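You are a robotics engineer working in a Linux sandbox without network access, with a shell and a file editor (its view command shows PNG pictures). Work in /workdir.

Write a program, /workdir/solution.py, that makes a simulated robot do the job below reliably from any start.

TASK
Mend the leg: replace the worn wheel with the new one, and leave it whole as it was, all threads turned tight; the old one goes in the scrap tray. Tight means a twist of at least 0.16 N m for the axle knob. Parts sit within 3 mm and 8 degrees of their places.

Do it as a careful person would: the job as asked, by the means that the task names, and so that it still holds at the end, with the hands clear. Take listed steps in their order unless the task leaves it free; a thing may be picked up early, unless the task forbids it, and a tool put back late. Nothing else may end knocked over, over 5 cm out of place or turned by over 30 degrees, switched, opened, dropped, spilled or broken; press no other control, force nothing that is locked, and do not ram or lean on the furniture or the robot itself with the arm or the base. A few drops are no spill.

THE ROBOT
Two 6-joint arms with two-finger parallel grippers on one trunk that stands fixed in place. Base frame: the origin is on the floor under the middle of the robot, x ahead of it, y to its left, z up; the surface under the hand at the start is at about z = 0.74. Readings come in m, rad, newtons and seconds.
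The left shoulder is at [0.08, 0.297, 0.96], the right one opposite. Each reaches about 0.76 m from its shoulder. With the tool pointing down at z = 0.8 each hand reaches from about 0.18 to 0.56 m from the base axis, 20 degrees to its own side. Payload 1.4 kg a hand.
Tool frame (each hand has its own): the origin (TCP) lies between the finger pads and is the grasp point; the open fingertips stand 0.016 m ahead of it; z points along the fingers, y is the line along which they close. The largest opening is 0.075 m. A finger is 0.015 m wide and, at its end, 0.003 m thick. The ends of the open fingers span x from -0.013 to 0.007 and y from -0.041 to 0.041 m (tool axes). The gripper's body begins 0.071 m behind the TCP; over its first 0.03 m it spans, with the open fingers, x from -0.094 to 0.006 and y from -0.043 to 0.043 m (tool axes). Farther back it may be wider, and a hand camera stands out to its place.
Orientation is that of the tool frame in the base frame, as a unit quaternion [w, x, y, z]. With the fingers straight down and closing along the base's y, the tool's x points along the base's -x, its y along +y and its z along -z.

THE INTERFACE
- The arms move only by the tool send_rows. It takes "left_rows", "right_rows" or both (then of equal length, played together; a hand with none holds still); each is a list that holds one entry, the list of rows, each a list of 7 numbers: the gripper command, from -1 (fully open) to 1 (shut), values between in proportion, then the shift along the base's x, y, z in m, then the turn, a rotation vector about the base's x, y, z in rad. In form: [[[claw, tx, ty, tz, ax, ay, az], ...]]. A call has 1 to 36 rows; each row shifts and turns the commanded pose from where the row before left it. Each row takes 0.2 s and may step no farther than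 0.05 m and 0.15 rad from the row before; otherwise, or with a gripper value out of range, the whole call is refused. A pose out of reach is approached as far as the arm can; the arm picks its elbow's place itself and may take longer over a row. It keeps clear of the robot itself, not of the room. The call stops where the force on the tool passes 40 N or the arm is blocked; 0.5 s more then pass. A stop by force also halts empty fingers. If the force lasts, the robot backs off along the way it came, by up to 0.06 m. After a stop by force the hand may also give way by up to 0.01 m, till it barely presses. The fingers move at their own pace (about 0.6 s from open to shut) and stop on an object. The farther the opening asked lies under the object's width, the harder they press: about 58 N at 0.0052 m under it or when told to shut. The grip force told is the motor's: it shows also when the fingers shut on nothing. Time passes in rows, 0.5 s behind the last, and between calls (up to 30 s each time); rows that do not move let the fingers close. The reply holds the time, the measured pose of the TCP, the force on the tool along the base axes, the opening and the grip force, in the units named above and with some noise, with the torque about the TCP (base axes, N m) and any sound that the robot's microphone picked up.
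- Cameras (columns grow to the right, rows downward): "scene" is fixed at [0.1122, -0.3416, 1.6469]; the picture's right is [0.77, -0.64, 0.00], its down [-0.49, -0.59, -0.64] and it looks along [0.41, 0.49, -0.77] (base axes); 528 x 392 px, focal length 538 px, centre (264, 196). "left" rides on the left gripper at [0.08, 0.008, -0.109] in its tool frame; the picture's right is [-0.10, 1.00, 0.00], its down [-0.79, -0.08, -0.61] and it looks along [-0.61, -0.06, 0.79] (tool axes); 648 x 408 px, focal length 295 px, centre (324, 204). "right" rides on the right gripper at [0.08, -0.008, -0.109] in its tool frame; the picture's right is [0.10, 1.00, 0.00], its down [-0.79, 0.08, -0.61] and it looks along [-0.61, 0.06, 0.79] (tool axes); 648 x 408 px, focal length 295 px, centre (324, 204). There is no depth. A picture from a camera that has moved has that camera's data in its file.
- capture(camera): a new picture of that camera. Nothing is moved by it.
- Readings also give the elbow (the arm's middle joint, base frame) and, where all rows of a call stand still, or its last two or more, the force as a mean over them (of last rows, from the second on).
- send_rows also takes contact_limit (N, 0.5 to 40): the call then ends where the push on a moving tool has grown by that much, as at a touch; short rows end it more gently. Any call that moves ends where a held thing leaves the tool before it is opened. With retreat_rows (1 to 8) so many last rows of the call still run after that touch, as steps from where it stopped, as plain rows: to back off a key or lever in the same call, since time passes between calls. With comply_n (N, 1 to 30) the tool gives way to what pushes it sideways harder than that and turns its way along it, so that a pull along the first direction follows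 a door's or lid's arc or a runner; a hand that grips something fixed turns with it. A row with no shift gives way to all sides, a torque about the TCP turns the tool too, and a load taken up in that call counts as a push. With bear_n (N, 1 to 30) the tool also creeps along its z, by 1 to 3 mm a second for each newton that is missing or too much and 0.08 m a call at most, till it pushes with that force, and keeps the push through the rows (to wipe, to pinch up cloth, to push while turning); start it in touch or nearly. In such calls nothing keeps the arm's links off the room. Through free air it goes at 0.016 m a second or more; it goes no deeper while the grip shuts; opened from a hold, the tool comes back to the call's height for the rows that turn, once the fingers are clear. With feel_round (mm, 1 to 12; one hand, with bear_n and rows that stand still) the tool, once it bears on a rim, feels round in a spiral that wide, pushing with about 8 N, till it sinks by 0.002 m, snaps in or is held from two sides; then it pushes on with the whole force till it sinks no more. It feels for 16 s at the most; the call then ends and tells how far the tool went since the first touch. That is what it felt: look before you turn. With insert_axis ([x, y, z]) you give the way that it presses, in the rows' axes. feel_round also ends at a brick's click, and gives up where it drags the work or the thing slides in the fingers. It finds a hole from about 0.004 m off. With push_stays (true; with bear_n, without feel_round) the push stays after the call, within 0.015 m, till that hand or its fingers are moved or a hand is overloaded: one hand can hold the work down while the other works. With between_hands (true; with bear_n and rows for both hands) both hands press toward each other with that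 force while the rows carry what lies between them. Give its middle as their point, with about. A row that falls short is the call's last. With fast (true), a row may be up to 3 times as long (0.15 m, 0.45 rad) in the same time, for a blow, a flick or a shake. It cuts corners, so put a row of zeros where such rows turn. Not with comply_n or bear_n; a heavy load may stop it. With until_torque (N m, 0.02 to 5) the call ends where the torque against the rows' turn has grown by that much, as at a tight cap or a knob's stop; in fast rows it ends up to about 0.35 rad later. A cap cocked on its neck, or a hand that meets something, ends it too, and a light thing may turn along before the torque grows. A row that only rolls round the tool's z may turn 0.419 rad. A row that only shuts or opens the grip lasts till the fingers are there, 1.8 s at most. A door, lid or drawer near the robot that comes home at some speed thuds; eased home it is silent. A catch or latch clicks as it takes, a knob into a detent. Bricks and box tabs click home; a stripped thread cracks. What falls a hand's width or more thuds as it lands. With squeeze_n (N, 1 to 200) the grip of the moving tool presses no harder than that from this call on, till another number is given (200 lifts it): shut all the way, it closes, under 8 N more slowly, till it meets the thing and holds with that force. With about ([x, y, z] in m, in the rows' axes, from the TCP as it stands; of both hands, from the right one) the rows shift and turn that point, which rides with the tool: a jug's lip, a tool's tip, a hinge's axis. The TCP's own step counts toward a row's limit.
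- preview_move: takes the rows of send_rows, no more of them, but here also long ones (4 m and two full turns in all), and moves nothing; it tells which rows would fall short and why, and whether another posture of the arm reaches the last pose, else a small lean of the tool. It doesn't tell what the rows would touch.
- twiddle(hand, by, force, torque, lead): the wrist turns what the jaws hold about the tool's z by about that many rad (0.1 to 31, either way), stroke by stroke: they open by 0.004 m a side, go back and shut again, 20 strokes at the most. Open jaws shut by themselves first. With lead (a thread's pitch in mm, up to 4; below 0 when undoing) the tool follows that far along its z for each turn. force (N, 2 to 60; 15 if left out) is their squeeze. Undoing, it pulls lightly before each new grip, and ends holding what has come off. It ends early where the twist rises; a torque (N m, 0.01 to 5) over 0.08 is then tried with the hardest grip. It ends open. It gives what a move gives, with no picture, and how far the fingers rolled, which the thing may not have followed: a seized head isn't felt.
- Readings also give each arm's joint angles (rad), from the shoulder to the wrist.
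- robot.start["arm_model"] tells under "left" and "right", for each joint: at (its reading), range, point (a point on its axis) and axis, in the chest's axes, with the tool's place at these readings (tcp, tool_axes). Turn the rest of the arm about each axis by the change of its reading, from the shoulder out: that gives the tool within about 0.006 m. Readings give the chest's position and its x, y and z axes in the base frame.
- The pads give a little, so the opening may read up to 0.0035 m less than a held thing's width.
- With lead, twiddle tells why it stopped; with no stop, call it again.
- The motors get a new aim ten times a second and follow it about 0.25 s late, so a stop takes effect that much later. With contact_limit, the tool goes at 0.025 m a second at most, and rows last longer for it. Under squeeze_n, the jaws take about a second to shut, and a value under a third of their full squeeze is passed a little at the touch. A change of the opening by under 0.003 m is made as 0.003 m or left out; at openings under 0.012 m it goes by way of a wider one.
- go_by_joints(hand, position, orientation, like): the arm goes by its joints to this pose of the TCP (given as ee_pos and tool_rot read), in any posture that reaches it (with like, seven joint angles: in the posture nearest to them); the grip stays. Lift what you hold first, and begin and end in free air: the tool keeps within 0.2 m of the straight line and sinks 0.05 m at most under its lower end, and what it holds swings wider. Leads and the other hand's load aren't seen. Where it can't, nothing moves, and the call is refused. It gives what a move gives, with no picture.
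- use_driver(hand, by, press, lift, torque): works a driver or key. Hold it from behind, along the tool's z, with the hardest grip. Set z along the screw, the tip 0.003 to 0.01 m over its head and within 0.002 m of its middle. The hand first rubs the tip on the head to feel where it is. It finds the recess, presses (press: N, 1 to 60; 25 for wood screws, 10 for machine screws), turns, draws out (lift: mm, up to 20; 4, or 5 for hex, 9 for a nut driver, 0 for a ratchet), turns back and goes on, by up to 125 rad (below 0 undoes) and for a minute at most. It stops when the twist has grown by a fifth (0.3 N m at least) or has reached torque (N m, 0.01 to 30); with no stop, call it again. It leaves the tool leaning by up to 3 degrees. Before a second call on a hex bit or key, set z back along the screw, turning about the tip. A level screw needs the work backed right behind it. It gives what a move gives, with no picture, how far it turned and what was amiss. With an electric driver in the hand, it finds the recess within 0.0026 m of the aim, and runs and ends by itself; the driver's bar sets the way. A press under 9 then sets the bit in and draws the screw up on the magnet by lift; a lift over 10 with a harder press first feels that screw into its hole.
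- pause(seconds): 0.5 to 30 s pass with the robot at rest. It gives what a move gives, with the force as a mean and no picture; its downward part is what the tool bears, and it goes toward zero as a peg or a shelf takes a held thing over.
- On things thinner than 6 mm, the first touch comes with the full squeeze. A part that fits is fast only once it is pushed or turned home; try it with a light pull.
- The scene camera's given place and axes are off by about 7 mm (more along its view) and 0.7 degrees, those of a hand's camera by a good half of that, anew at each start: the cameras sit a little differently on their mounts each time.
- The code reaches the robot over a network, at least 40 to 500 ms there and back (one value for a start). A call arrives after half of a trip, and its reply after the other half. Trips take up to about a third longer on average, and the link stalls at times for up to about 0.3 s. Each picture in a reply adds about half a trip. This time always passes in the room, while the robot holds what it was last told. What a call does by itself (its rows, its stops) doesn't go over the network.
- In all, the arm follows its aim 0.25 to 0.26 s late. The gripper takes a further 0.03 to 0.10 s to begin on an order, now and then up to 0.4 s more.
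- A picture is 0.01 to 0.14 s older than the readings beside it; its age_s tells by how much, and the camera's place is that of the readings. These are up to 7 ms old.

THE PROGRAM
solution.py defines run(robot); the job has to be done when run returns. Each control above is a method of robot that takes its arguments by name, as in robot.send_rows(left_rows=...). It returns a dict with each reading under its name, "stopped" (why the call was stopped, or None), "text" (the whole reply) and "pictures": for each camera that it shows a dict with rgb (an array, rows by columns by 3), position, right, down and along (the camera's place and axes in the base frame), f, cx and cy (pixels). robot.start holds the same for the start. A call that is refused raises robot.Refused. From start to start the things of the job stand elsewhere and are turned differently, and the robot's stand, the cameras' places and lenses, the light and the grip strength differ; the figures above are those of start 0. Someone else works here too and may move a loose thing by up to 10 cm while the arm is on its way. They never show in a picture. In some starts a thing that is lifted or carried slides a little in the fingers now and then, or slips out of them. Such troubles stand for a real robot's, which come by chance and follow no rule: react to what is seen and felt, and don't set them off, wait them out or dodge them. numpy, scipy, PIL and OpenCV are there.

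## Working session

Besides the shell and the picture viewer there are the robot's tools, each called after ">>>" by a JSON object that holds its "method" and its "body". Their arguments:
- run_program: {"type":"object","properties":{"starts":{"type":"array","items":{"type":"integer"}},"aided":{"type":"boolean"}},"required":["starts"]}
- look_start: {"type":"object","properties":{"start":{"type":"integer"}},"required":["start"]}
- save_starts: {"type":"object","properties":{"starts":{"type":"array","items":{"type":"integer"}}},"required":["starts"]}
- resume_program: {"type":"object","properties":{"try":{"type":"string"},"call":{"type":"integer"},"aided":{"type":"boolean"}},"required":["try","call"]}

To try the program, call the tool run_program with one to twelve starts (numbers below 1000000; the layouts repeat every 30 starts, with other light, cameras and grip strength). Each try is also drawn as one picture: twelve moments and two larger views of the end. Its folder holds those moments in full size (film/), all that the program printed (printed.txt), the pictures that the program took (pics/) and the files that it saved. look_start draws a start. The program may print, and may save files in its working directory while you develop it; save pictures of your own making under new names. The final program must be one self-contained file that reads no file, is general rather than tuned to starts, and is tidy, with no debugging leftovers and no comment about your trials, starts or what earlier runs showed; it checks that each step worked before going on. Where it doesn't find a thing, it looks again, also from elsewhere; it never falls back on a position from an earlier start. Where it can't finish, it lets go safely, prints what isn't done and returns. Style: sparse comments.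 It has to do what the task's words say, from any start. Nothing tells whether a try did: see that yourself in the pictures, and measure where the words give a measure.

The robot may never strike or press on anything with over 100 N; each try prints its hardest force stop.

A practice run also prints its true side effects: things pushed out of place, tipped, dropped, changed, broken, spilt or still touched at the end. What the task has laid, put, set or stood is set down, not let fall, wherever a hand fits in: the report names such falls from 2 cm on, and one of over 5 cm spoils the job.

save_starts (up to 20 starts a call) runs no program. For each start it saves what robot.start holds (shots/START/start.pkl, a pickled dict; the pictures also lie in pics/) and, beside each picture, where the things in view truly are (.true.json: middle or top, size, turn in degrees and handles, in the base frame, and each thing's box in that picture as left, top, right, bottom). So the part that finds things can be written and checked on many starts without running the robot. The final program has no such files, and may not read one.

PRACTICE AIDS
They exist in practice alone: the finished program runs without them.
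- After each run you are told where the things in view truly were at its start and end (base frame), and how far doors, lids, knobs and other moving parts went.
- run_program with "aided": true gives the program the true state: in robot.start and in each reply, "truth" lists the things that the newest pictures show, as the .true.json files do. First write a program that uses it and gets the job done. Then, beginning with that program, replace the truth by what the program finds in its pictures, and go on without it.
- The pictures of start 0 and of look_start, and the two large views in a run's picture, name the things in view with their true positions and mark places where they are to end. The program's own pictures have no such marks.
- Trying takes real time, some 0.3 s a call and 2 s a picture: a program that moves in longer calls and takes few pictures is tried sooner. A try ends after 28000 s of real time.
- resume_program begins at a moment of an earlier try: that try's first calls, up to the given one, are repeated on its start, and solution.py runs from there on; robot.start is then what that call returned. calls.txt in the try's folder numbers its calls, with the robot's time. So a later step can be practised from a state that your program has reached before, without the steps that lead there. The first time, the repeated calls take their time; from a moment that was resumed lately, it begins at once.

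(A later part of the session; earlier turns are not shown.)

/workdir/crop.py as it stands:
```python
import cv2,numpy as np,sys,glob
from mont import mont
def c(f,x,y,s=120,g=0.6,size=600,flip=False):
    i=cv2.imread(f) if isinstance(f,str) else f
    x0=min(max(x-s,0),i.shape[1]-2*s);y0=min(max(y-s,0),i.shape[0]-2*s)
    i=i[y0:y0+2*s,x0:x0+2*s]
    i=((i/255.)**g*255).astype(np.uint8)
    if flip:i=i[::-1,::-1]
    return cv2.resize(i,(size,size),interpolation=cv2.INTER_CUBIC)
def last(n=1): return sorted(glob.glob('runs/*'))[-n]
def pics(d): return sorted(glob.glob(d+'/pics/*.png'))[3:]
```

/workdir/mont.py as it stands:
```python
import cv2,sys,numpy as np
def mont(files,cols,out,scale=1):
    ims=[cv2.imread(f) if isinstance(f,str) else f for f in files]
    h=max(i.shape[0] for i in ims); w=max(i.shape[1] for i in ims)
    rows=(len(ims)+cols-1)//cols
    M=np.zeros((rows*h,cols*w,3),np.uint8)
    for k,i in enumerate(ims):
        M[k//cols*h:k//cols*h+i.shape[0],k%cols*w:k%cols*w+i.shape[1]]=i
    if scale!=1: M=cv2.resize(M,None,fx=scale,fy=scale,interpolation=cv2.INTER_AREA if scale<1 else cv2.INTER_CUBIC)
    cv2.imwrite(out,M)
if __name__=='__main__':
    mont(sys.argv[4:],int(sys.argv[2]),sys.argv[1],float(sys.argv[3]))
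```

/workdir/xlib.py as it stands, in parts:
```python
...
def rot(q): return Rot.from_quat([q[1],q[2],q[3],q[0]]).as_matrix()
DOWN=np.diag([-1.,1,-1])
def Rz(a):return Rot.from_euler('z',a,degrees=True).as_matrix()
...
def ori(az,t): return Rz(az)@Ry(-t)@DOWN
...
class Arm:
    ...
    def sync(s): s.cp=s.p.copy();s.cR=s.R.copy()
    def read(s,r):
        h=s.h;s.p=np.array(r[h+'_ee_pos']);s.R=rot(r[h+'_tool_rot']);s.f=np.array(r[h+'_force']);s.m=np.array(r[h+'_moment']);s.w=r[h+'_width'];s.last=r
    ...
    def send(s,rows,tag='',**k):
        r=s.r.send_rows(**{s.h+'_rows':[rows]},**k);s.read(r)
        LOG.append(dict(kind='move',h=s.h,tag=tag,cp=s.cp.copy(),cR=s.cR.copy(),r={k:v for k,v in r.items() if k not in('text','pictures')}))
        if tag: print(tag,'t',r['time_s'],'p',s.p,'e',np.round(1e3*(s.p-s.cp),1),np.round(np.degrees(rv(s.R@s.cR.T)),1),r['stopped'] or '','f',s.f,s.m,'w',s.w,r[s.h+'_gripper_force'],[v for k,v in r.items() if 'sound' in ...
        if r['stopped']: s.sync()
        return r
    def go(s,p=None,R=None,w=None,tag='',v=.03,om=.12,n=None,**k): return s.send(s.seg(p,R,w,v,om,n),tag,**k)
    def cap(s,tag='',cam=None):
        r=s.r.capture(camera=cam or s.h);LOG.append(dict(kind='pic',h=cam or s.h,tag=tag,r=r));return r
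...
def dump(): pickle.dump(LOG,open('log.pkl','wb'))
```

View /workdir/v/a.png

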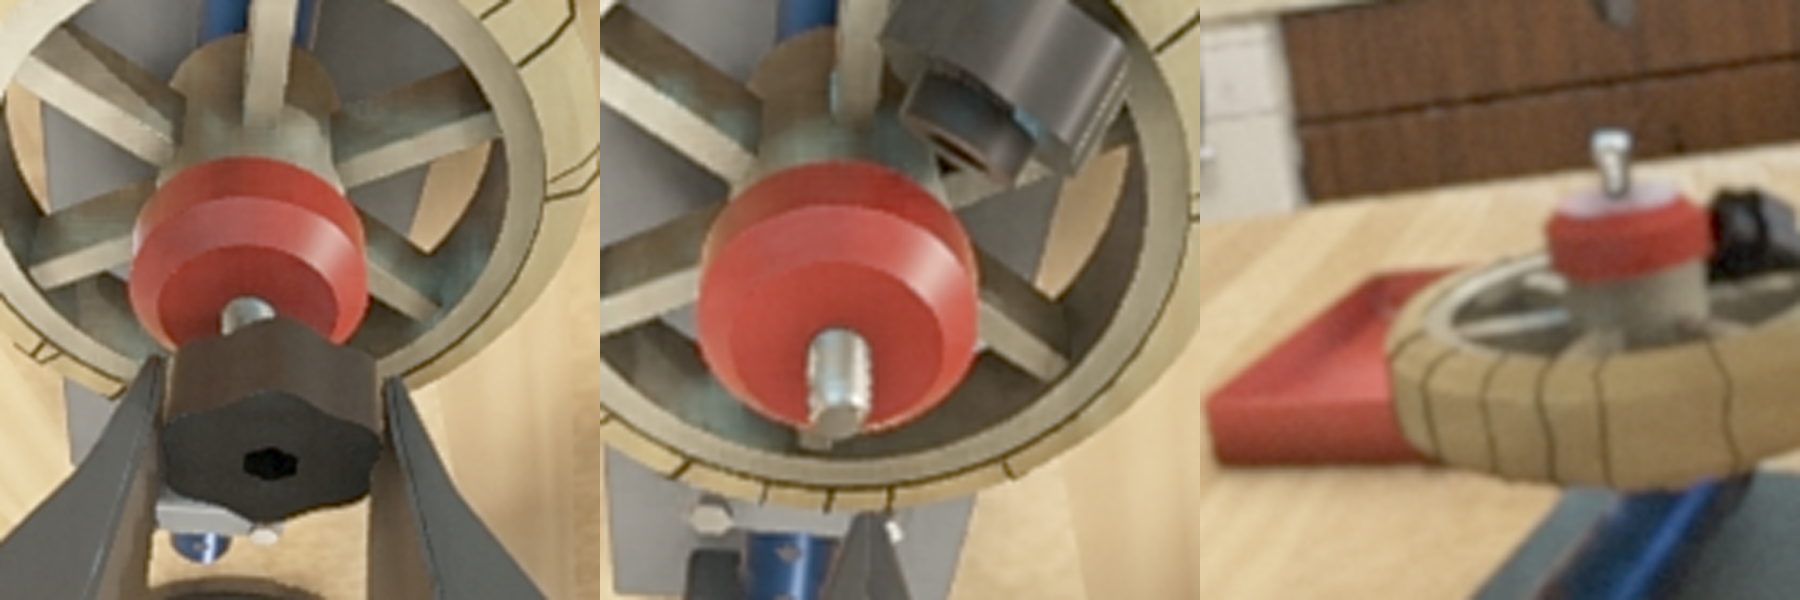

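```bash
cd /workdir; grep -n ' 259\.\| 260\.' runs/006_start4/calls.txt
cat > x1.py <<'E'
def run(robot):
    try: main(robot)
    finally: dump()
def main(robot):
    L=Arm(robot,'left');A=Arm(robot,'right');A.g=1
    k=np.array([.406,-.054,.862]);t=20;off=np.array([.002,0,.012])
    def P(c,a,t=20): return dict(p=c-ori(a,t)@off,R=ori(a,t))
    def show(r): print([(t['name'],t['centre'],t['yaw'],t['tilt']) for t in r['truth'] if t['name'] in('axle knob','hub cover','worn wheel','new wheel')])
    def put(c,a,z,t=20,w=.06):
        A.go(**P(np.r_[c,.92],a,t));A.go(**P(np.r_[c,z+.02],a,t));A.cap('held')
        A.go(**P(np.r_[c,z-.012],a,t),v=.004,contact_limit=4,tag='touch');A.go(w=w,tag='rel');show(A.cap('placed'))
        A.go(A.cp+[0,0,.04]);A.cap('placed');A.go(A.cp+[0,0,.12])
    A.go(A.cp+[0,0,.03]);A.cap('heldknob')
    put([.30,-.2],30,.75)
    A.go(**P(k+[0,.004,.04],30));A.cap('cover')
    A.go(**P(k+[0,.004,-.019],30),v=.01,tag='down');A.cap('cover');A.go(w=0,tag='grip',squeeze_n=20);A.cap('cover')
    A.go(A.cp+[0,0,.05],v=.005,tag='lift');show(A.cap('heldcover'));L.cap()
    put([.30,-.29],0,.7465)
    A.go(**P(k+[0,.004,.04],39));A.cap('wheel')
    A.go(**P(k+[0,.004,-.031],39),v=.01,tag='down');A.cap('wheel');A.go(w=0,tag='grip',squeeze_n=50);A.cap('wheel')
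    A.go(A.cp+[0,0,.04],v=.005,tag='lift');show(A.cap('heldwheel'));L.cap()
    A.go(A.cp+[0,0,.05],v=.005,tag='lift');show(A.cap('heldwheel'));L.cap()
    put([.479,-.248],10,.779)
    L.cap()
    L.go([.3,.3,.98],DOWN)
    for c,a,t in [((0,0,.06),30,20),((0,0,.03),30,20),((0,0,.06),-20,20),((0,0,.06),80,20),((0,0,.06),30,0),((0,0,.06),30,40),((.04,.06,.08),0,10),((.0,.06,.03),0,10),((0,0,.1),30,20),((0,0,.06),30,20)]:
        A.go(**P(k+c,a,t),w=.075);A.cap('leg')
    A.go([.3,-.3,.98],DOWN)
    for c,a,t in [((0,0,.06),-45,20),((0,0,.03),-45,20),((0,0,.06),-10,30),((0,0,.06),-80,30),((0,0,.06),-45,40),((.04,.06,.08),0,20),((.0,.08,.03),0,10),((0,.1,.03),-70,40),((0,0,.1),-45,20),((0,0,.06),-45,20)]:
        L.go(**P(k+c,a,t),w=.075);L.cap('leg')
E
cat xlib.py x1.py > solution.py
```

```text
154:154 259.4 s send_rows
155:155 259.6 s capture
156:156 260.6 s send_rows
```

>>> {"method": "resume_program", "body": {"try": "runs/006_start4", "call": 155, "aided": true}}

```text
start 4: the program ran to its end; ended at 359 s after 93 calls; force stops 0; side effects: none; picture: runs/007_start4/film.png
truly, at the start (base frame, m): clamped rollator leg middle [0.43, 0.009, 0.803], turned -111.0 degrees; new wheel middle [0.511, 0.272, 0.76], turned -104.0 degrees; hub cover middle [0.406, -0.054, 0.844], turned -111.0 degrees; axle knob middle [0.406, -0.054, 0.862], turned -111.0 degrees; worn wheel middle [0.406, -0.054, 0.817], turned -111.0 degrees; leg scrap top [0.479, -0.248, 0.744], turned -101.0 degrees; scrap tray middle [0.479, -0.248, 0.754], turned -101.0 degrees
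truly, at the end (base frame, m): clamped rollator leg middle [0.418, -0.005, 0.803], turned -113.0 degrees; new wheel middle [0.511, 0.272, 0.76], turned -104.0 degrees; hub cover middle [0.301, -0.292, 0.747], turned -142.0 degrees; axle knob middle [0.299, -0.205, 0.749], turned -154.0 degrees; worn wheel middle [0.391, -0.066, 0.817], turned -113.0 degrees; leg scrap top [0.479, -0.248, 0.744], turned -101.0 degrees; scrap tray middle [0.479, -0.248, 0.754], turned -101.0 degrees; rollator leg leaflet middle [0.775, -0.039, 0.873], turned -110.0 degrees
564] e [1.9 0.5 1.4] [ 0.4 -0.4  0.1]  f [2.7 1.7 0.2] [-0.05  0.01  0.01] w 0.0601 0.1 []
grip t 276.9 p [ 0.4048 -0.0499  0.855 ] e [0.7 1.2 0. ] [ 0.3 -0.4  0.2]  f [ 0.4  0.5 -0.4] [0.01 0.04 0.01] w 0.0385 18.9 []
lift t 279.8 p [ 0.4046 -0.0509  0.9002] e [ 0.5  0.2 -4.8] [-0.2  0.3  0.2]  f [ 0.5  0.  -0.4] [0.01 0.   0.  ] w 0.0385 19.0 []
[('new wheel', [0.511, 0.272, 0.76], -104.0, 0), ('hub cover', [0.405, -0.054, 0.889], -111.0, 1), ('axle knob', [0.299, -0.205, 0.749], -154.0, 0), ('worn wheel', [0.406, -0.054, 0.817], -111.0, 0)]
touch t 285.4 p [ 0.2994 -0.2886  0.7812] e [ 1.6  1.4 34.7] [ 0.1 -0.1  0.1]  f [-0.3  0.  -0.1] [ 0.    0.04 -0.03] w 0.0385 18.7 []
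rel t 286.4 p [ 0.299  -0.2886  0.7809] e [ 1.2  1.4 34.4] [ 0.1 -0.3  0.1]  f [ 0.6 -0.1 -0.5] [0.   0.   0.01] w 0.0595 0.1 []
[('new wheel', [0.511, 0.272, 0.76], -104.0, 0), ('hub cover', [0.301, -0.292, 0.747], -142.0, 0), ('axle knob', [0.299, -0.205, 0.749], -154.0, 0), ('worn wheel', [0.406, -0.054, 0.817], -111.0, 0)]
down t 294.1 p [ 0.4052 -0.0518  0.8802] e [ 0.9 -0.4 37.2] [ 0.4 -0.4 -0.3]  f [0.4 0.5 0. ] [-0.01  0.07 -0.01] w 0.0595 0.1 []
grip t 295.5 p [ 0.4046 -0.051   0.879 ] e [ 0.3  0.4 36. ] [0.4 0.1 0.1]  f [-0.7 -0.6 -0.5] [ 0.04 -0.01 -0.04] w 0.0073 51.8 []
lift t 298.0 p [ 0.3998 -0.0511  0.8811] e [-4.5  0.3 -1.9] [-1.2  2.7  0.1]  f [ -1.7   1.3 -16.4] [-0.03 -0.05 -0.06] w 0.0073 52.3 []
[('new wheel', [0.511, 0.272, 0.76], -104.0, 0), ('hub cover', [0.301, -0.292, 0.747], -142.0, 0), ('axle knob', [0.299, -0.205, 0.749], -154.0, 0), ('worn wheel', [0.4, -0.053, 0.817], -113.0, 0)]
lift t 301.2 p [ 0.4084 -0.0447  0.9667] e [ 4.1  6.7 33.7] [ 0.9 -0.9  0.3] stopped in row 11 (right hand): the held thing left the tool; the commanded pose is now the measured one f [1.7 2.1 1.5] [ 0.01 -0.02  0.03] w 0.0 34.9 []
[('new wheel', [0.511, 0.272, 0.76], -104.0, 0), ('hub cover', [0.301, -0.292, 0.747], -142.0, 0), ('axle knob', [0.299, -0.205, 0.749], -154.0, 0), ('worn wheel', [0.391, -0.066, 0.817], -113.0, 0)]
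touch t 307.8 p [ 0.4794 -0.2474  0.7808] e [2.6 1.  1.8] [-0.  -0.4  0.1]  f [-0.2  0.3  0.2] [-0.03 -0.02 -0.02] w 0.0 35.3 []
rel t 309.0 p [ 0.4789 -0.2476  0.7808] e [2.1 0.8 1.8] [-0.  -0.2  0.1]  f [-0.6 -0.4  1.4] [-0.03 -0.01  0.04] w 0.0603 0.1 []
[('new wheel', [0.511, 0.272, 0.76], -104.0, 0), ('hub cover', [0.301, -0.292, 0.747], -142.0, 0), ('axle knob', [0.299, -0.205, 0.749], -154.0, 0), ('worn wheel', [0.391, -0.066, 0.817], -113.0, 0)]
```

```bash
cd /workdir; d=$(ls -d runs/*|tail -1); python3 -c "
from crop import *
import pickle
L=[x for x in pickle.load(open(last()+'/log.pkl','rb')) if x['kind']=='pic']
ims=[x['r']['pictures'][x['h']]['rgb'][:,:,::-1] for x in L];print(len(ims))
mont([ims[i] for i in (1,3,6,7,9,11,14,15,18,19,20,22,24,25,30,34)],4,'v/a.png',.72)"
```

```text
43
```

View /workdir/v/a.png

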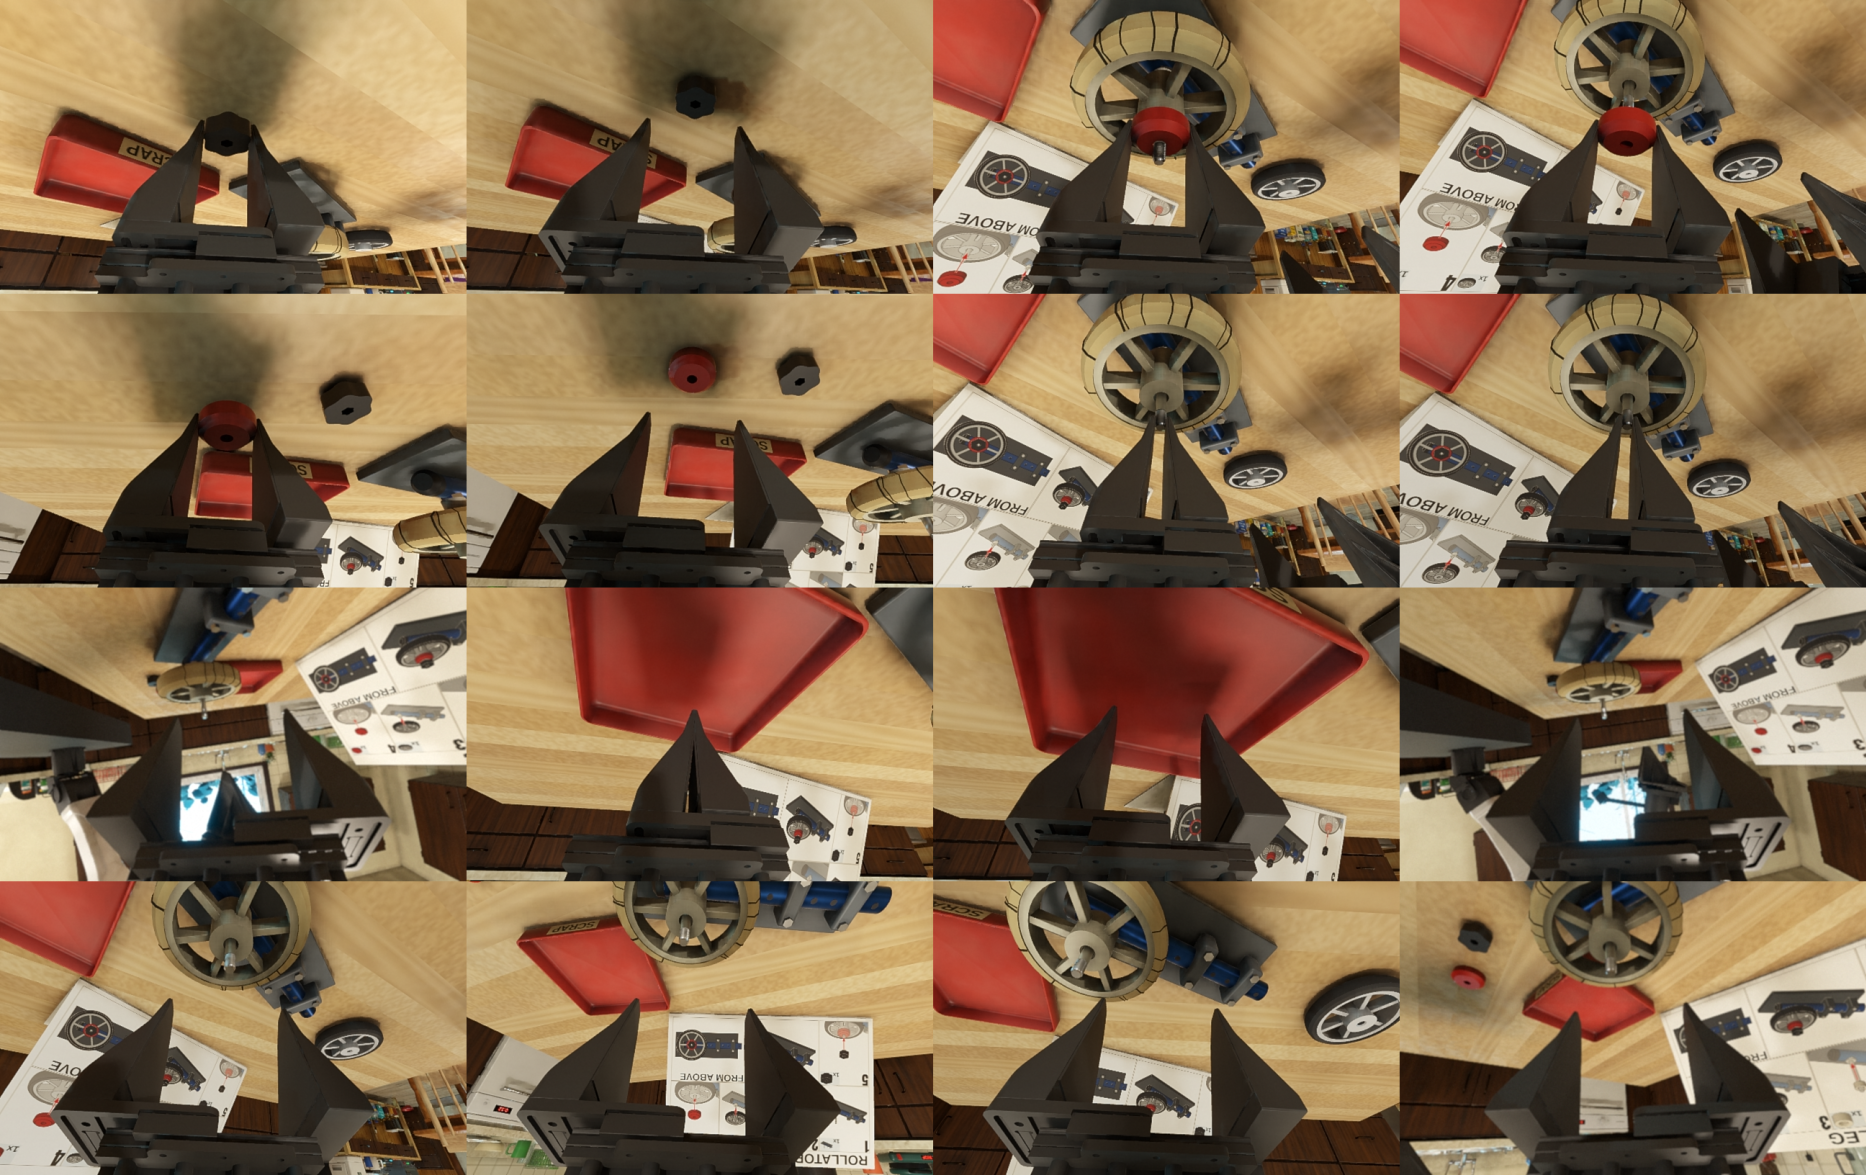

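```bash
cd /workdir
python3 mont.py v/a.png 6 0.5 $(for s in $(seq 0 29); do echo shots/$s/pics/000_left.png; done)
```

```text
(no output)
```

View /workdir/v/a.png

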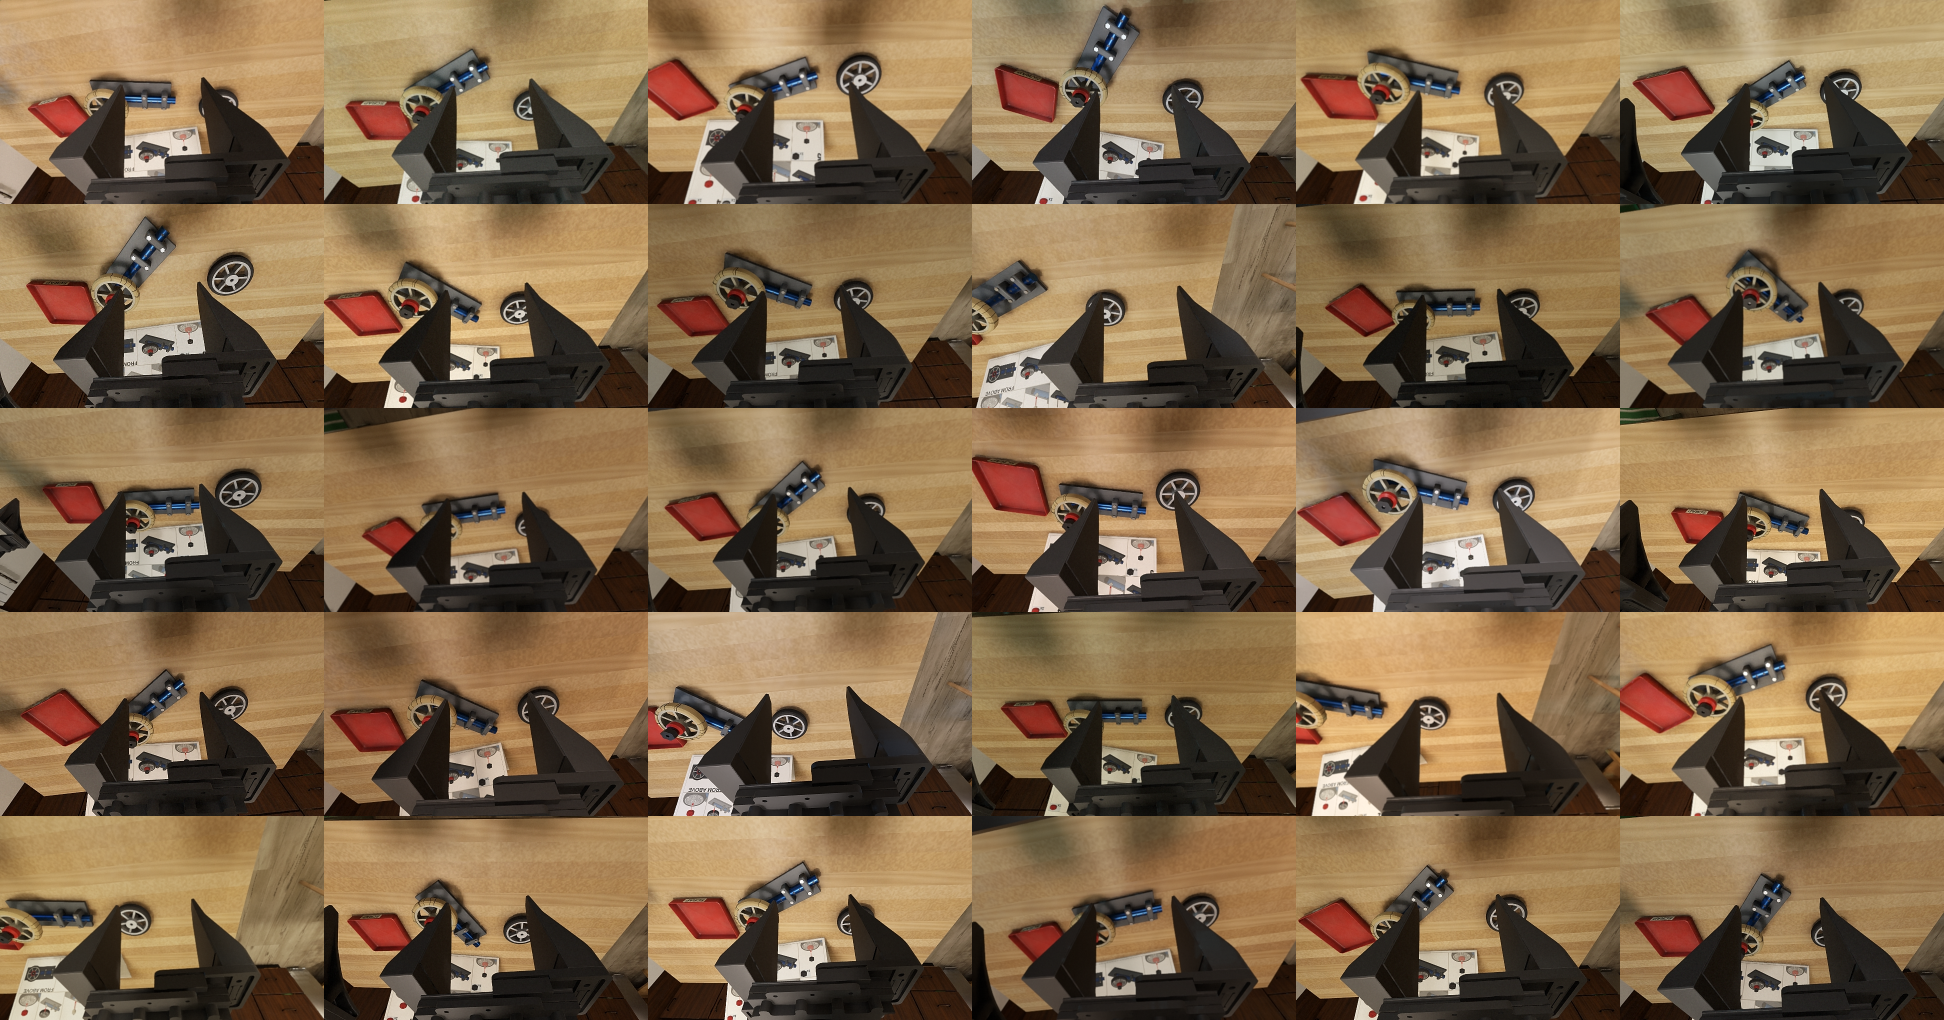

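```bash
cd /workdir; python3 - <<'E'
import pickle,numpy as np
from xlib import *
for h in('left','right'):
    o=[]
    for s in range(30):
        st=pickle.load(open(f'shots/{s}/start.pkl','rb'));c=st['pictures'][h];R=rot(st[h+'_tool_rot'])
        o.append([*(1e3*R.T@(np.array(c['position'])-st[h+'_ee_pos'])),*(R.T@c['along']),*(R.T@c['right']),c['f'],c['cx'],c['cy'],*c['rgb'].shape[:2]])
    print(np.round(np.mean(o,0),3));print(np.round(np.std(o,0),3));print(np.round(np.ptp(o,axis=0),3))
L=pickle.load(open('runs/007_start4/log.pkl','rb'))
for x in L:
    if x['tag']=='touch':print({k:v for k,v in x['r'].items() if k[:4] not in('left','righ','trut','ches')})
E
python3 - <<'E'
s=open('/workdir/xlib.py').read()
s=s.replace("        if r['stopped']: s.sync()","        extra=[l for l in r['text'].split('\\n') if l[:4] not in('left','righ','time','ches')]\n        if extra:print('   >>',extra)\n        if r['stopped'] or (extra and 'contact_limit' in k): s.sync()")
open('/workdir/xlib.py','w').write(s)
s=open('/workdir/x1.py').read()
s=s.replace("z-.012],a,t),v=.004,contact_limit=4,","z-.008],a,t),v=.004,contact_limit=8,").replace("A.go(**P(k+[0,.004,-.031],39)","A.go(**P(k+[0,.004,-.032],39)")
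open('/workdir/x1.py','w').write(s)
E
cat xlib.py x1.py > solution.py
```

```text
[  80.192    7.814 -109.382   -0.609   -0.059    0.791   -0.097    0.995   -0.     294.9    324.     204.     408.     648.   ]
[0.368 0.307 0.208 0.001 0.001 0.001 0.001 0.    0.001 0.    0.    0.    0.    0.   ]
[1.773 1.077 1.132 0.003 0.005 0.003 0.005 0.    0.006 0.    0.    0.    0.    0.   ]
[  80.07    -7.728 -109.928   -0.609    0.059    0.791    0.097    0.995    0.     294.9    324.     204.     408.     648.   ]
[0.451 0.474 0.149 0.001 0.001 0.001 0.001 0.    0.001 0.    0.    0.    0.    0.   ]
[1.699 1.723 0.578 0.003 0.004 0.002 0.004 0.    0.005 0.    0.    0.    0.    0.   ]
{'stopped': "stopped in row 9 (right hand): the force on the tool changed by as much as was asked; the commanded pose now lies on the row's line, as far along as the tool got", 'time_s': 267.1, 'stopped in row 9 (right hand)': "the force on the tool changed by as much as was asked; the commanded pose now lies on the row's line, as far along as the tool got"}
{'stopped': None, 'time_s': 285.4}
{'stopped': None, 'time_s': 307.8}
```

>>> {"method": "resume_program", "body": {"try": "runs/006_start4", "call": 155, "aided": true}}

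```text
start 4: the program ran to its end; ended at 358 s after 93 calls; force stops 0; side effects: none; picture: runs/008_start4/film.png
truly, at the start (base frame, m): clamped rollator leg middle [0.43, 0.009, 0.803], turned -111.0 degrees; new wheel middle [0.511, 0.272, 0.76], turned -104.0 degrees; hub cover middle [0.406, -0.054, 0.844], turned -111.0 degrees; axle knob middle [0.406, -0.054, 0.862], turned -111.0 degrees; worn wheel middle [0.406, -0.054, 0.817], turned -111.0 degrees; leg scrap top [0.479, -0.248, 0.744], turned -101.0 degrees; scrap tray middle [0.479, -0.248, 0.754], turned -101.0 degrees
truly, at the end (base frame, m): clamped rollator leg middle [0.434, -0.053, 0.814], turned -97.0 degrees; new wheel middle [0.511, 0.272, 0.76], turned -104.0 degrees; hub cover middle [0.302, -0.288, 0.747], turned -143.0 degrees; axle knob middle [0.3, -0.205, 0.749], turned -154.0 degrees; worn wheel middle [0.426, -0.117, 0.835], turned -95.0 degrees; leg scrap top [0.489, -0.279, 0.744], turned -96.0 degrees; scrap tray middle [0.489, -0.279, 0.754], turned -96.0 degrees; rollator leg leaflet middle [0.775, -0.039, 0.873], turned -110.0 degrees
1  5.8] [ 0.1 -0.4  0.3]  f [ 0.6 -0.2  0.3] [-0.01  0.    0.01] w 0.0601 0.1 []
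grip t 277.1 p [ 0.405  -0.0508  0.8583] e [0.9 0.3 3.3] [ 0.2 -0.1  0.3]  f [-0.1  0.2 -0.4] [0.03 0.02 0.01] w 0.0382 19.0 []
lift t 280.0 p [ 0.4043 -0.0513  0.9037] e [ 0.2 -0.2 -1.3] [-0.2  0.5  0.5]  f [ 2.3  1.8 -0.1] [0.02 0.01 0.01] w 0.0382 18.9 []
[('new wheel', [0.511, 0.272, 0.76], -104.0, 0), ('hub cover', [0.405, -0.055, 0.89], -113.0, 1), ('axle knob', [0.3, -0.205, 0.749], -154.0, 0), ('worn wheel', [0.406, -0.054, 0.817], -111.0, 0)]
touch t 285.6 p [ 0.3    -0.29    0.7799] e [ 2.2  0.  29.4] [-0.5 -0.1  0.3]  f [ 0.5 -0.9  0.8] [-0.02  0.01 -0.01] w 0.0382 19.0 []
rel t 286.6 p [ 0.3002 -0.289   0.7801] e [ 2.4  1.  29.6] [-0.2 -0.1  0.3]  f [ 0.  -1.3 -0.9] [0.03 0.   0.05] w 0.0603 0.0 []
[('new wheel', [0.511, 0.272, 0.76], -104.0, 0), ('hub cover', [0.302, -0.288, 0.747], -143.0, 0), ('axle knob', [0.3, -0.205, 0.749], -154.0, 0), ('worn wheel', [0.406, -0.054, 0.817], -111.0, 0)]
down t 294.2 p [ 0.4068 -0.0525  0.8752] e [ 2.5 -1.1 33.2] [ 0.1 -0.4  0.2]  f [ 0.2 -0.2  0.9] [-0.02  0.01 -0.02] w 0.0603 0.0 []
grip t 295.6 p [ 0.4052 -0.0514  0.8728] e [ 0.9  0.  30.8] [0.1 0.1 0.3]  f [-0.6  0.3 -0.3] [-0.11 -0.08 -0.03] w 0.0073 51.9 []
lift t 298.1 p [ 0.3994 -0.054   0.8754] e [-4.9 -2.6 -6.6] [-1.9  2.7  0.5]  f [ -0.7   0.2 -18.2] [-0.17 -0.08 -0.01] w 0.0073 51.6 []
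[('new wheel', [0.511, 0.272, 0.76], -104.0, 0), ('hub cover', [0.302, -0.288, 0.747], -143.0, 0), ('axle knob', [0.3, -0.205, 0.749], -154.0, 0), ('worn wheel', [0.4, -0.056, 0.817], -113.0, 0)]
lift t 301.3 p [ 0.4008 -0.0559  0.9017] e [ -3.5  -4.5 -30.3] [-4.9  4.7  0.4]  f [ -3.9  -0.7 -22.7] [-0.34 -0.25 -0.01] w 0.0073 51.8 []
[('new wheel', [0.511, 0.272, 0.76], -104.0, 0), ('hub cover', [0.302, -0.288, 0.747], -143.0, 0), ('axle knob', [0.3, -0.205, 0.749], -154.0, 0), ('worn wheel', [0.398, -0.063, 0.842], -112.0, 8)]
   >> ['stopped in row 5 (right hand): the held thing left the tool; the commanded pose is now the measured one']
touch t 307.3 p [ 0.4787 -0.2475  0.7858] e [1.9 0.9 2.8] [ 0.1 -0.2  0.1]  f [ 0.5 -0.3  0.8] [0.01 0.04 0.  ] w 0.0 38.5 []
rel t 308.5 p [ 0.4779 -0.2474  0.7842] e [1.1 1.  1.2] [ 0.2 -0.1  0.2]  f [-1.1 -0.1  1.2] [ 0.   -0.03  0.  ] w 0.0603 0.1 []
[('new wheel', [0.511, 0.272, 0.76], -104.0, 0), ('hub cover', [0.302, -0.288, 0.747], -143.0, 0), ('axle knob', [0.3, -0.205, 0.749], -154.0, 0), ('worn wheel', [0.426, -0.117, 0.835], -95.0, 6)]
```

```bash
cd /workdir; d=$(ls -d runs/*|tail -1); head -5 $d/printed.txt | cut -c1-300; python3 -c "
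from crop import *
import pickle
L=[x for x in pickle.load(open(last()+'/log.pkl','rb')) if x['kind']=='pic']
ims=[x['r']['pictures'][x['h']]['rgb'][:,:,::-1] for x in L];print(len(ims))
mont([ims[i] for i in (14,15,16,17,19,22,24,26,29,37,39,40)],4,'v/a.png',.72)"
```

```text
touch t 266.9 p [ 0.2994 -0.2018  0.7609] e [ 1.3 -0.7  6.9] [ 0.1 -0.1  0.1]  f [-0.8 -0.4  5.2] [-0.04 -0.01  0.  ] w 0.032 23.3 []
rel t 267.9 p [ 0.2994 -0.2013  0.7611] e [ 1.3 -0.2  7.1] [-0.2 -0.3  0.1]  f [-0.4 -0.7  1.4] [-0.03  0.03  0.  ] w 0.0601 0.1 []
[('new wheel', [0.511, 0.272, 0.76], -104.0, 0), ('hub cover', [0.406, -0.054, 0.844], -111.0, 0), ('axle knob', [0.3, -0.205, 0.749], -154.0, 0), ('worn wheel', [0.406, -0.054, 0.817], -111.0, 0)]
down t 274.9 p [ 0.4067 -0.0522  0.8608] e [ 2.6 -1.1  5.8] [ 0.1 -0.4  0.3]  f [ 0.6 -0.2  0.3] [-0.01  0.    0.01] w 0.0601 0.1 []
grip t 277.1 p [ 0.405  -0.0508  0.8583] e [0.9 0.3 3.3] [ 0.2 -0.1  0.3]  f [-0.1  0.2 -0.4] [0.03 0.02 0.01] w 0.0382 19.0 []
43
```

View /workdir/v/a.png

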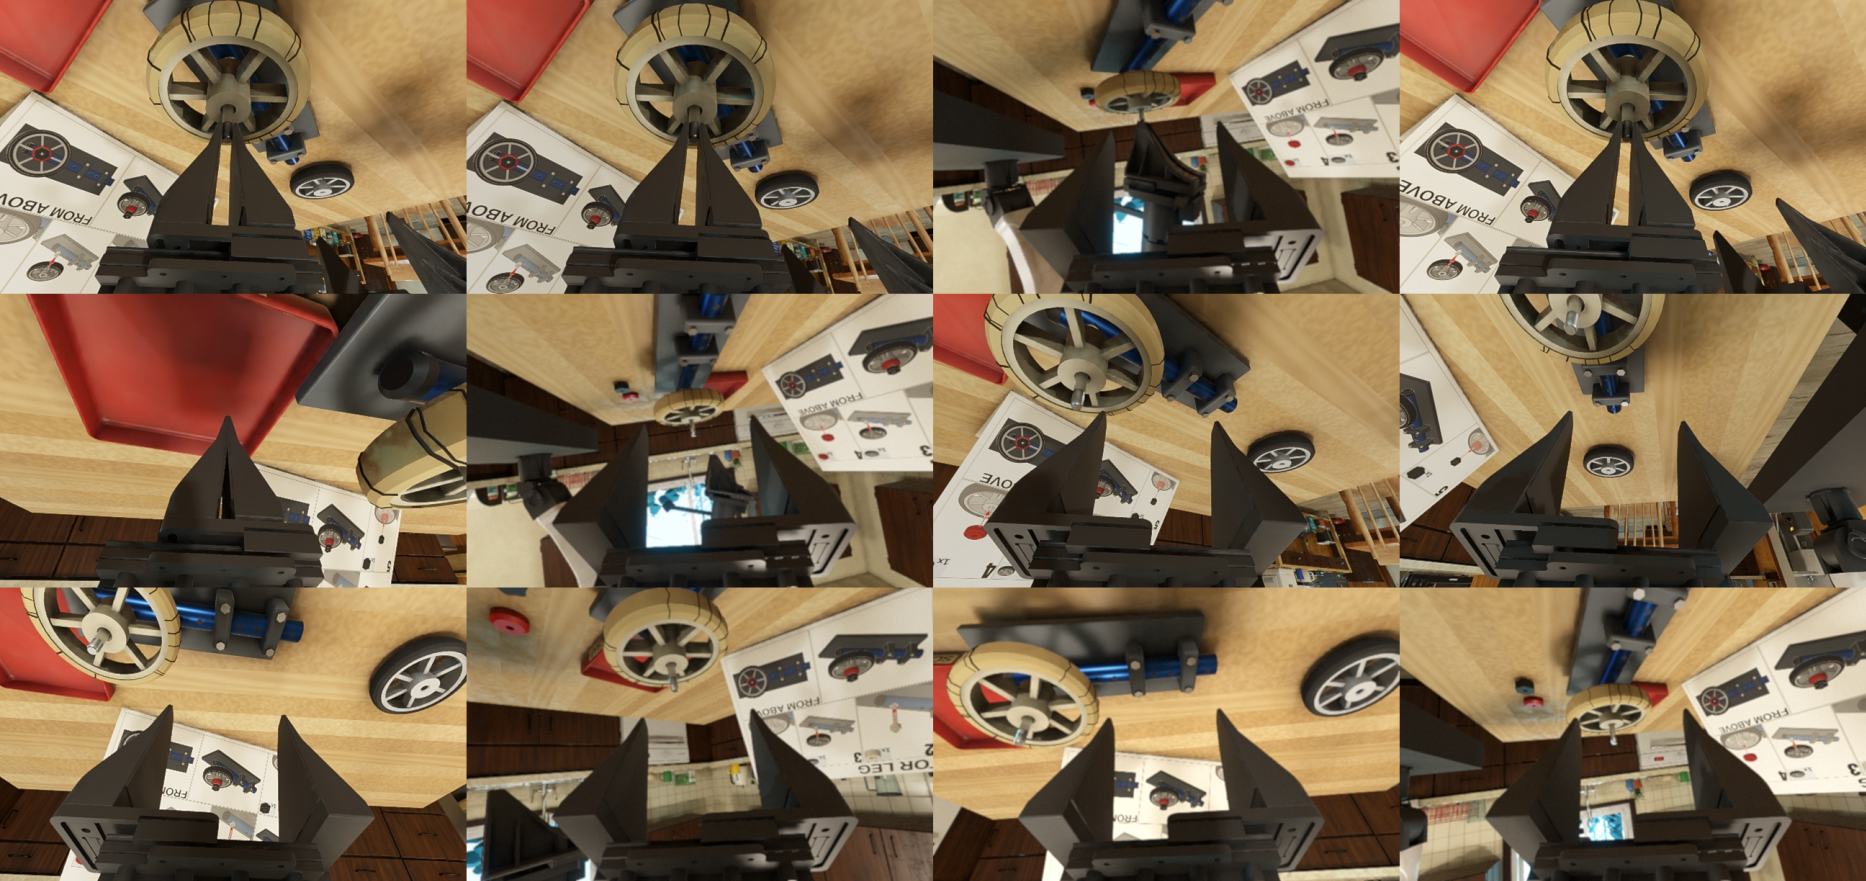

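```bash
cd /workdir
python3 -c "
from crop import *
i=cv2.imread('runs/003_start4/pics/016_right.png')[50:220,250:490]
j=cv2.imread('runs/003_start4/pics/002_left.png')[20:190,0:240]
o=[]
for a,(x0,y0) in((i,(250,50)),(j,(0,20))):
    a=cv2.resize(((a/255.)**.6*255).astype(np.uint8),None,fx=4,fy=4,interpolation=cv2.INTER_CUBIC);o.append(a)
mont(o,2,'v/a.png')"
```

```text
(no output)
```

View /workdir/v/a.png

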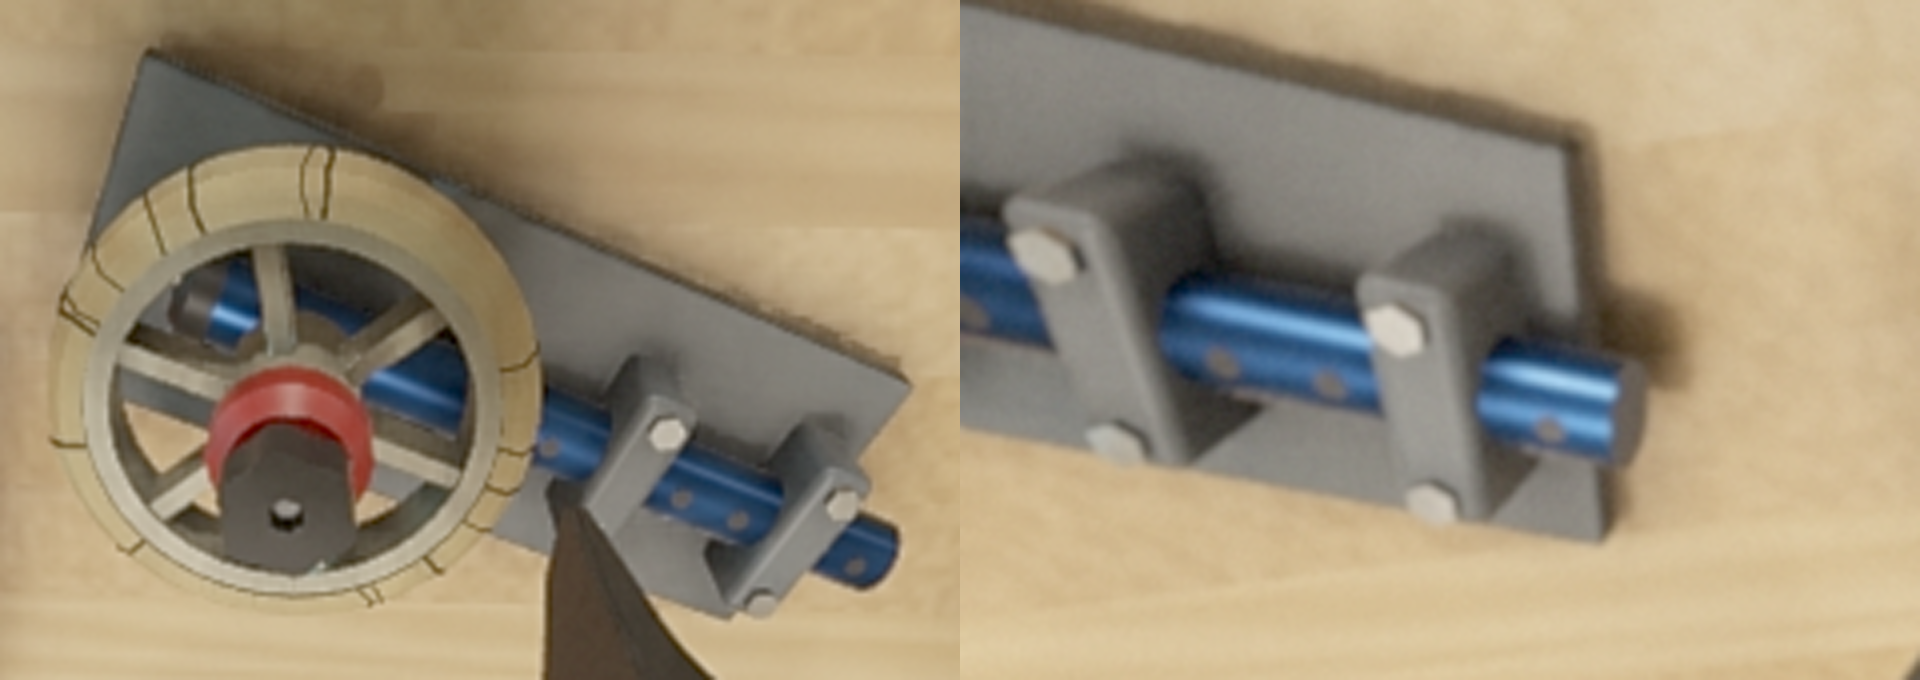

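```bash
cd /workdir; cat > dim0.py <<'E'
import numpy as np,json
from scipy.optimize import least_squares
from xlib import *
def cam(f):
    j=json.load(open(f));return np.array([j['right'],j['down'],j['along']]).T,np.array(j['position'])
cs=[cam('runs/003_start4/pics/016_right.json'),cam('runs/003_start4/pics/002_left.json')]
O=[{'A':(150,55),'B':(910,382),'C':(728,615),'K':(287,514),'1n':(667,434),'2n':(840,504),'2f':(762,603)},
{'B':(1565,150),'C':(1603,538),'1n':(1045,255),'1f':(1115,440),'2n':(1395,328),'2f':(1433,502),'T':(1630,415)}]
org=[(250,50),(-240,20)]
def res(x):
    xa,xb,c1,c2,by,bz,tz=x[12:]
    M={'A':(xa,-.05,.01),'B':(xb,-.05,.01),'C':(xb,.05,.01),'K':(0,0,.131),'1n':(c1,-by,bz),'1f':(c1,by,bz),'2n':(c2,-by,bz),'2f':(c2,by,bz),'T':(-.2,0,tz)}
    r=[(xa-.065)*1e3]
    for i in(0,1):
        R=Rot.from_rotvec(x[6*i:6*i+3]).as_matrix()@cs[i][0];p=cs[i][1]+x[6*i+3:6*i+6]
        for k,uv in O[i].items():
            q=R.T@(Rz(-111)@M[k]+[.406,-.054,.74]-p)
            r+=list(294.9*q[:2]/q[2]+[324,204]-(np.array(uv)/4+org[i]))
        r+=list(x[6*i:6*i+3]/.05)+list(x[6*i+3:6*i+6]/.01)
    return r
s=least_squares(res,np.r_[np.zeros(12),.065,-.185,-.1,-.16,.025,.055,.03]);print(np.round(s.x[12:],4),np.round(s.fun,1));print(np.degrees(s.x[:3]),s.x[3:6],np.degrees(s.x[6:9]),s.x[9:12])
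E
python3 dim0.py
```

```text
[ 0.065  -0.184  -0.1041 -0.1649  0.0199  0.0506  0.0289] [ 0.   0.2 -0.3  0.  -0.4 -0.6  0.4  0.5  0.3 -0.8 -0.3  0.5  0.   0.   0.3 -0.8  0.3 -1.7  0.1  1.1  0.4  0.2 -0.7  0.2  0.9  0.3 -0.3  0.1  0.3  0.3  0.4 -0.8 -0.1 -0.4 -0.4  0.6 -0.8 -0.2 -1.1
  0.1  0.2]
[-2.2341998   0.94612816 -4.96717112] [0.00078938 0.01144342 0.00400846] [ 1.65489709 -2.33250663 -0.54447686] [-0.01126256  0.00110412  0.0017488 ]
```

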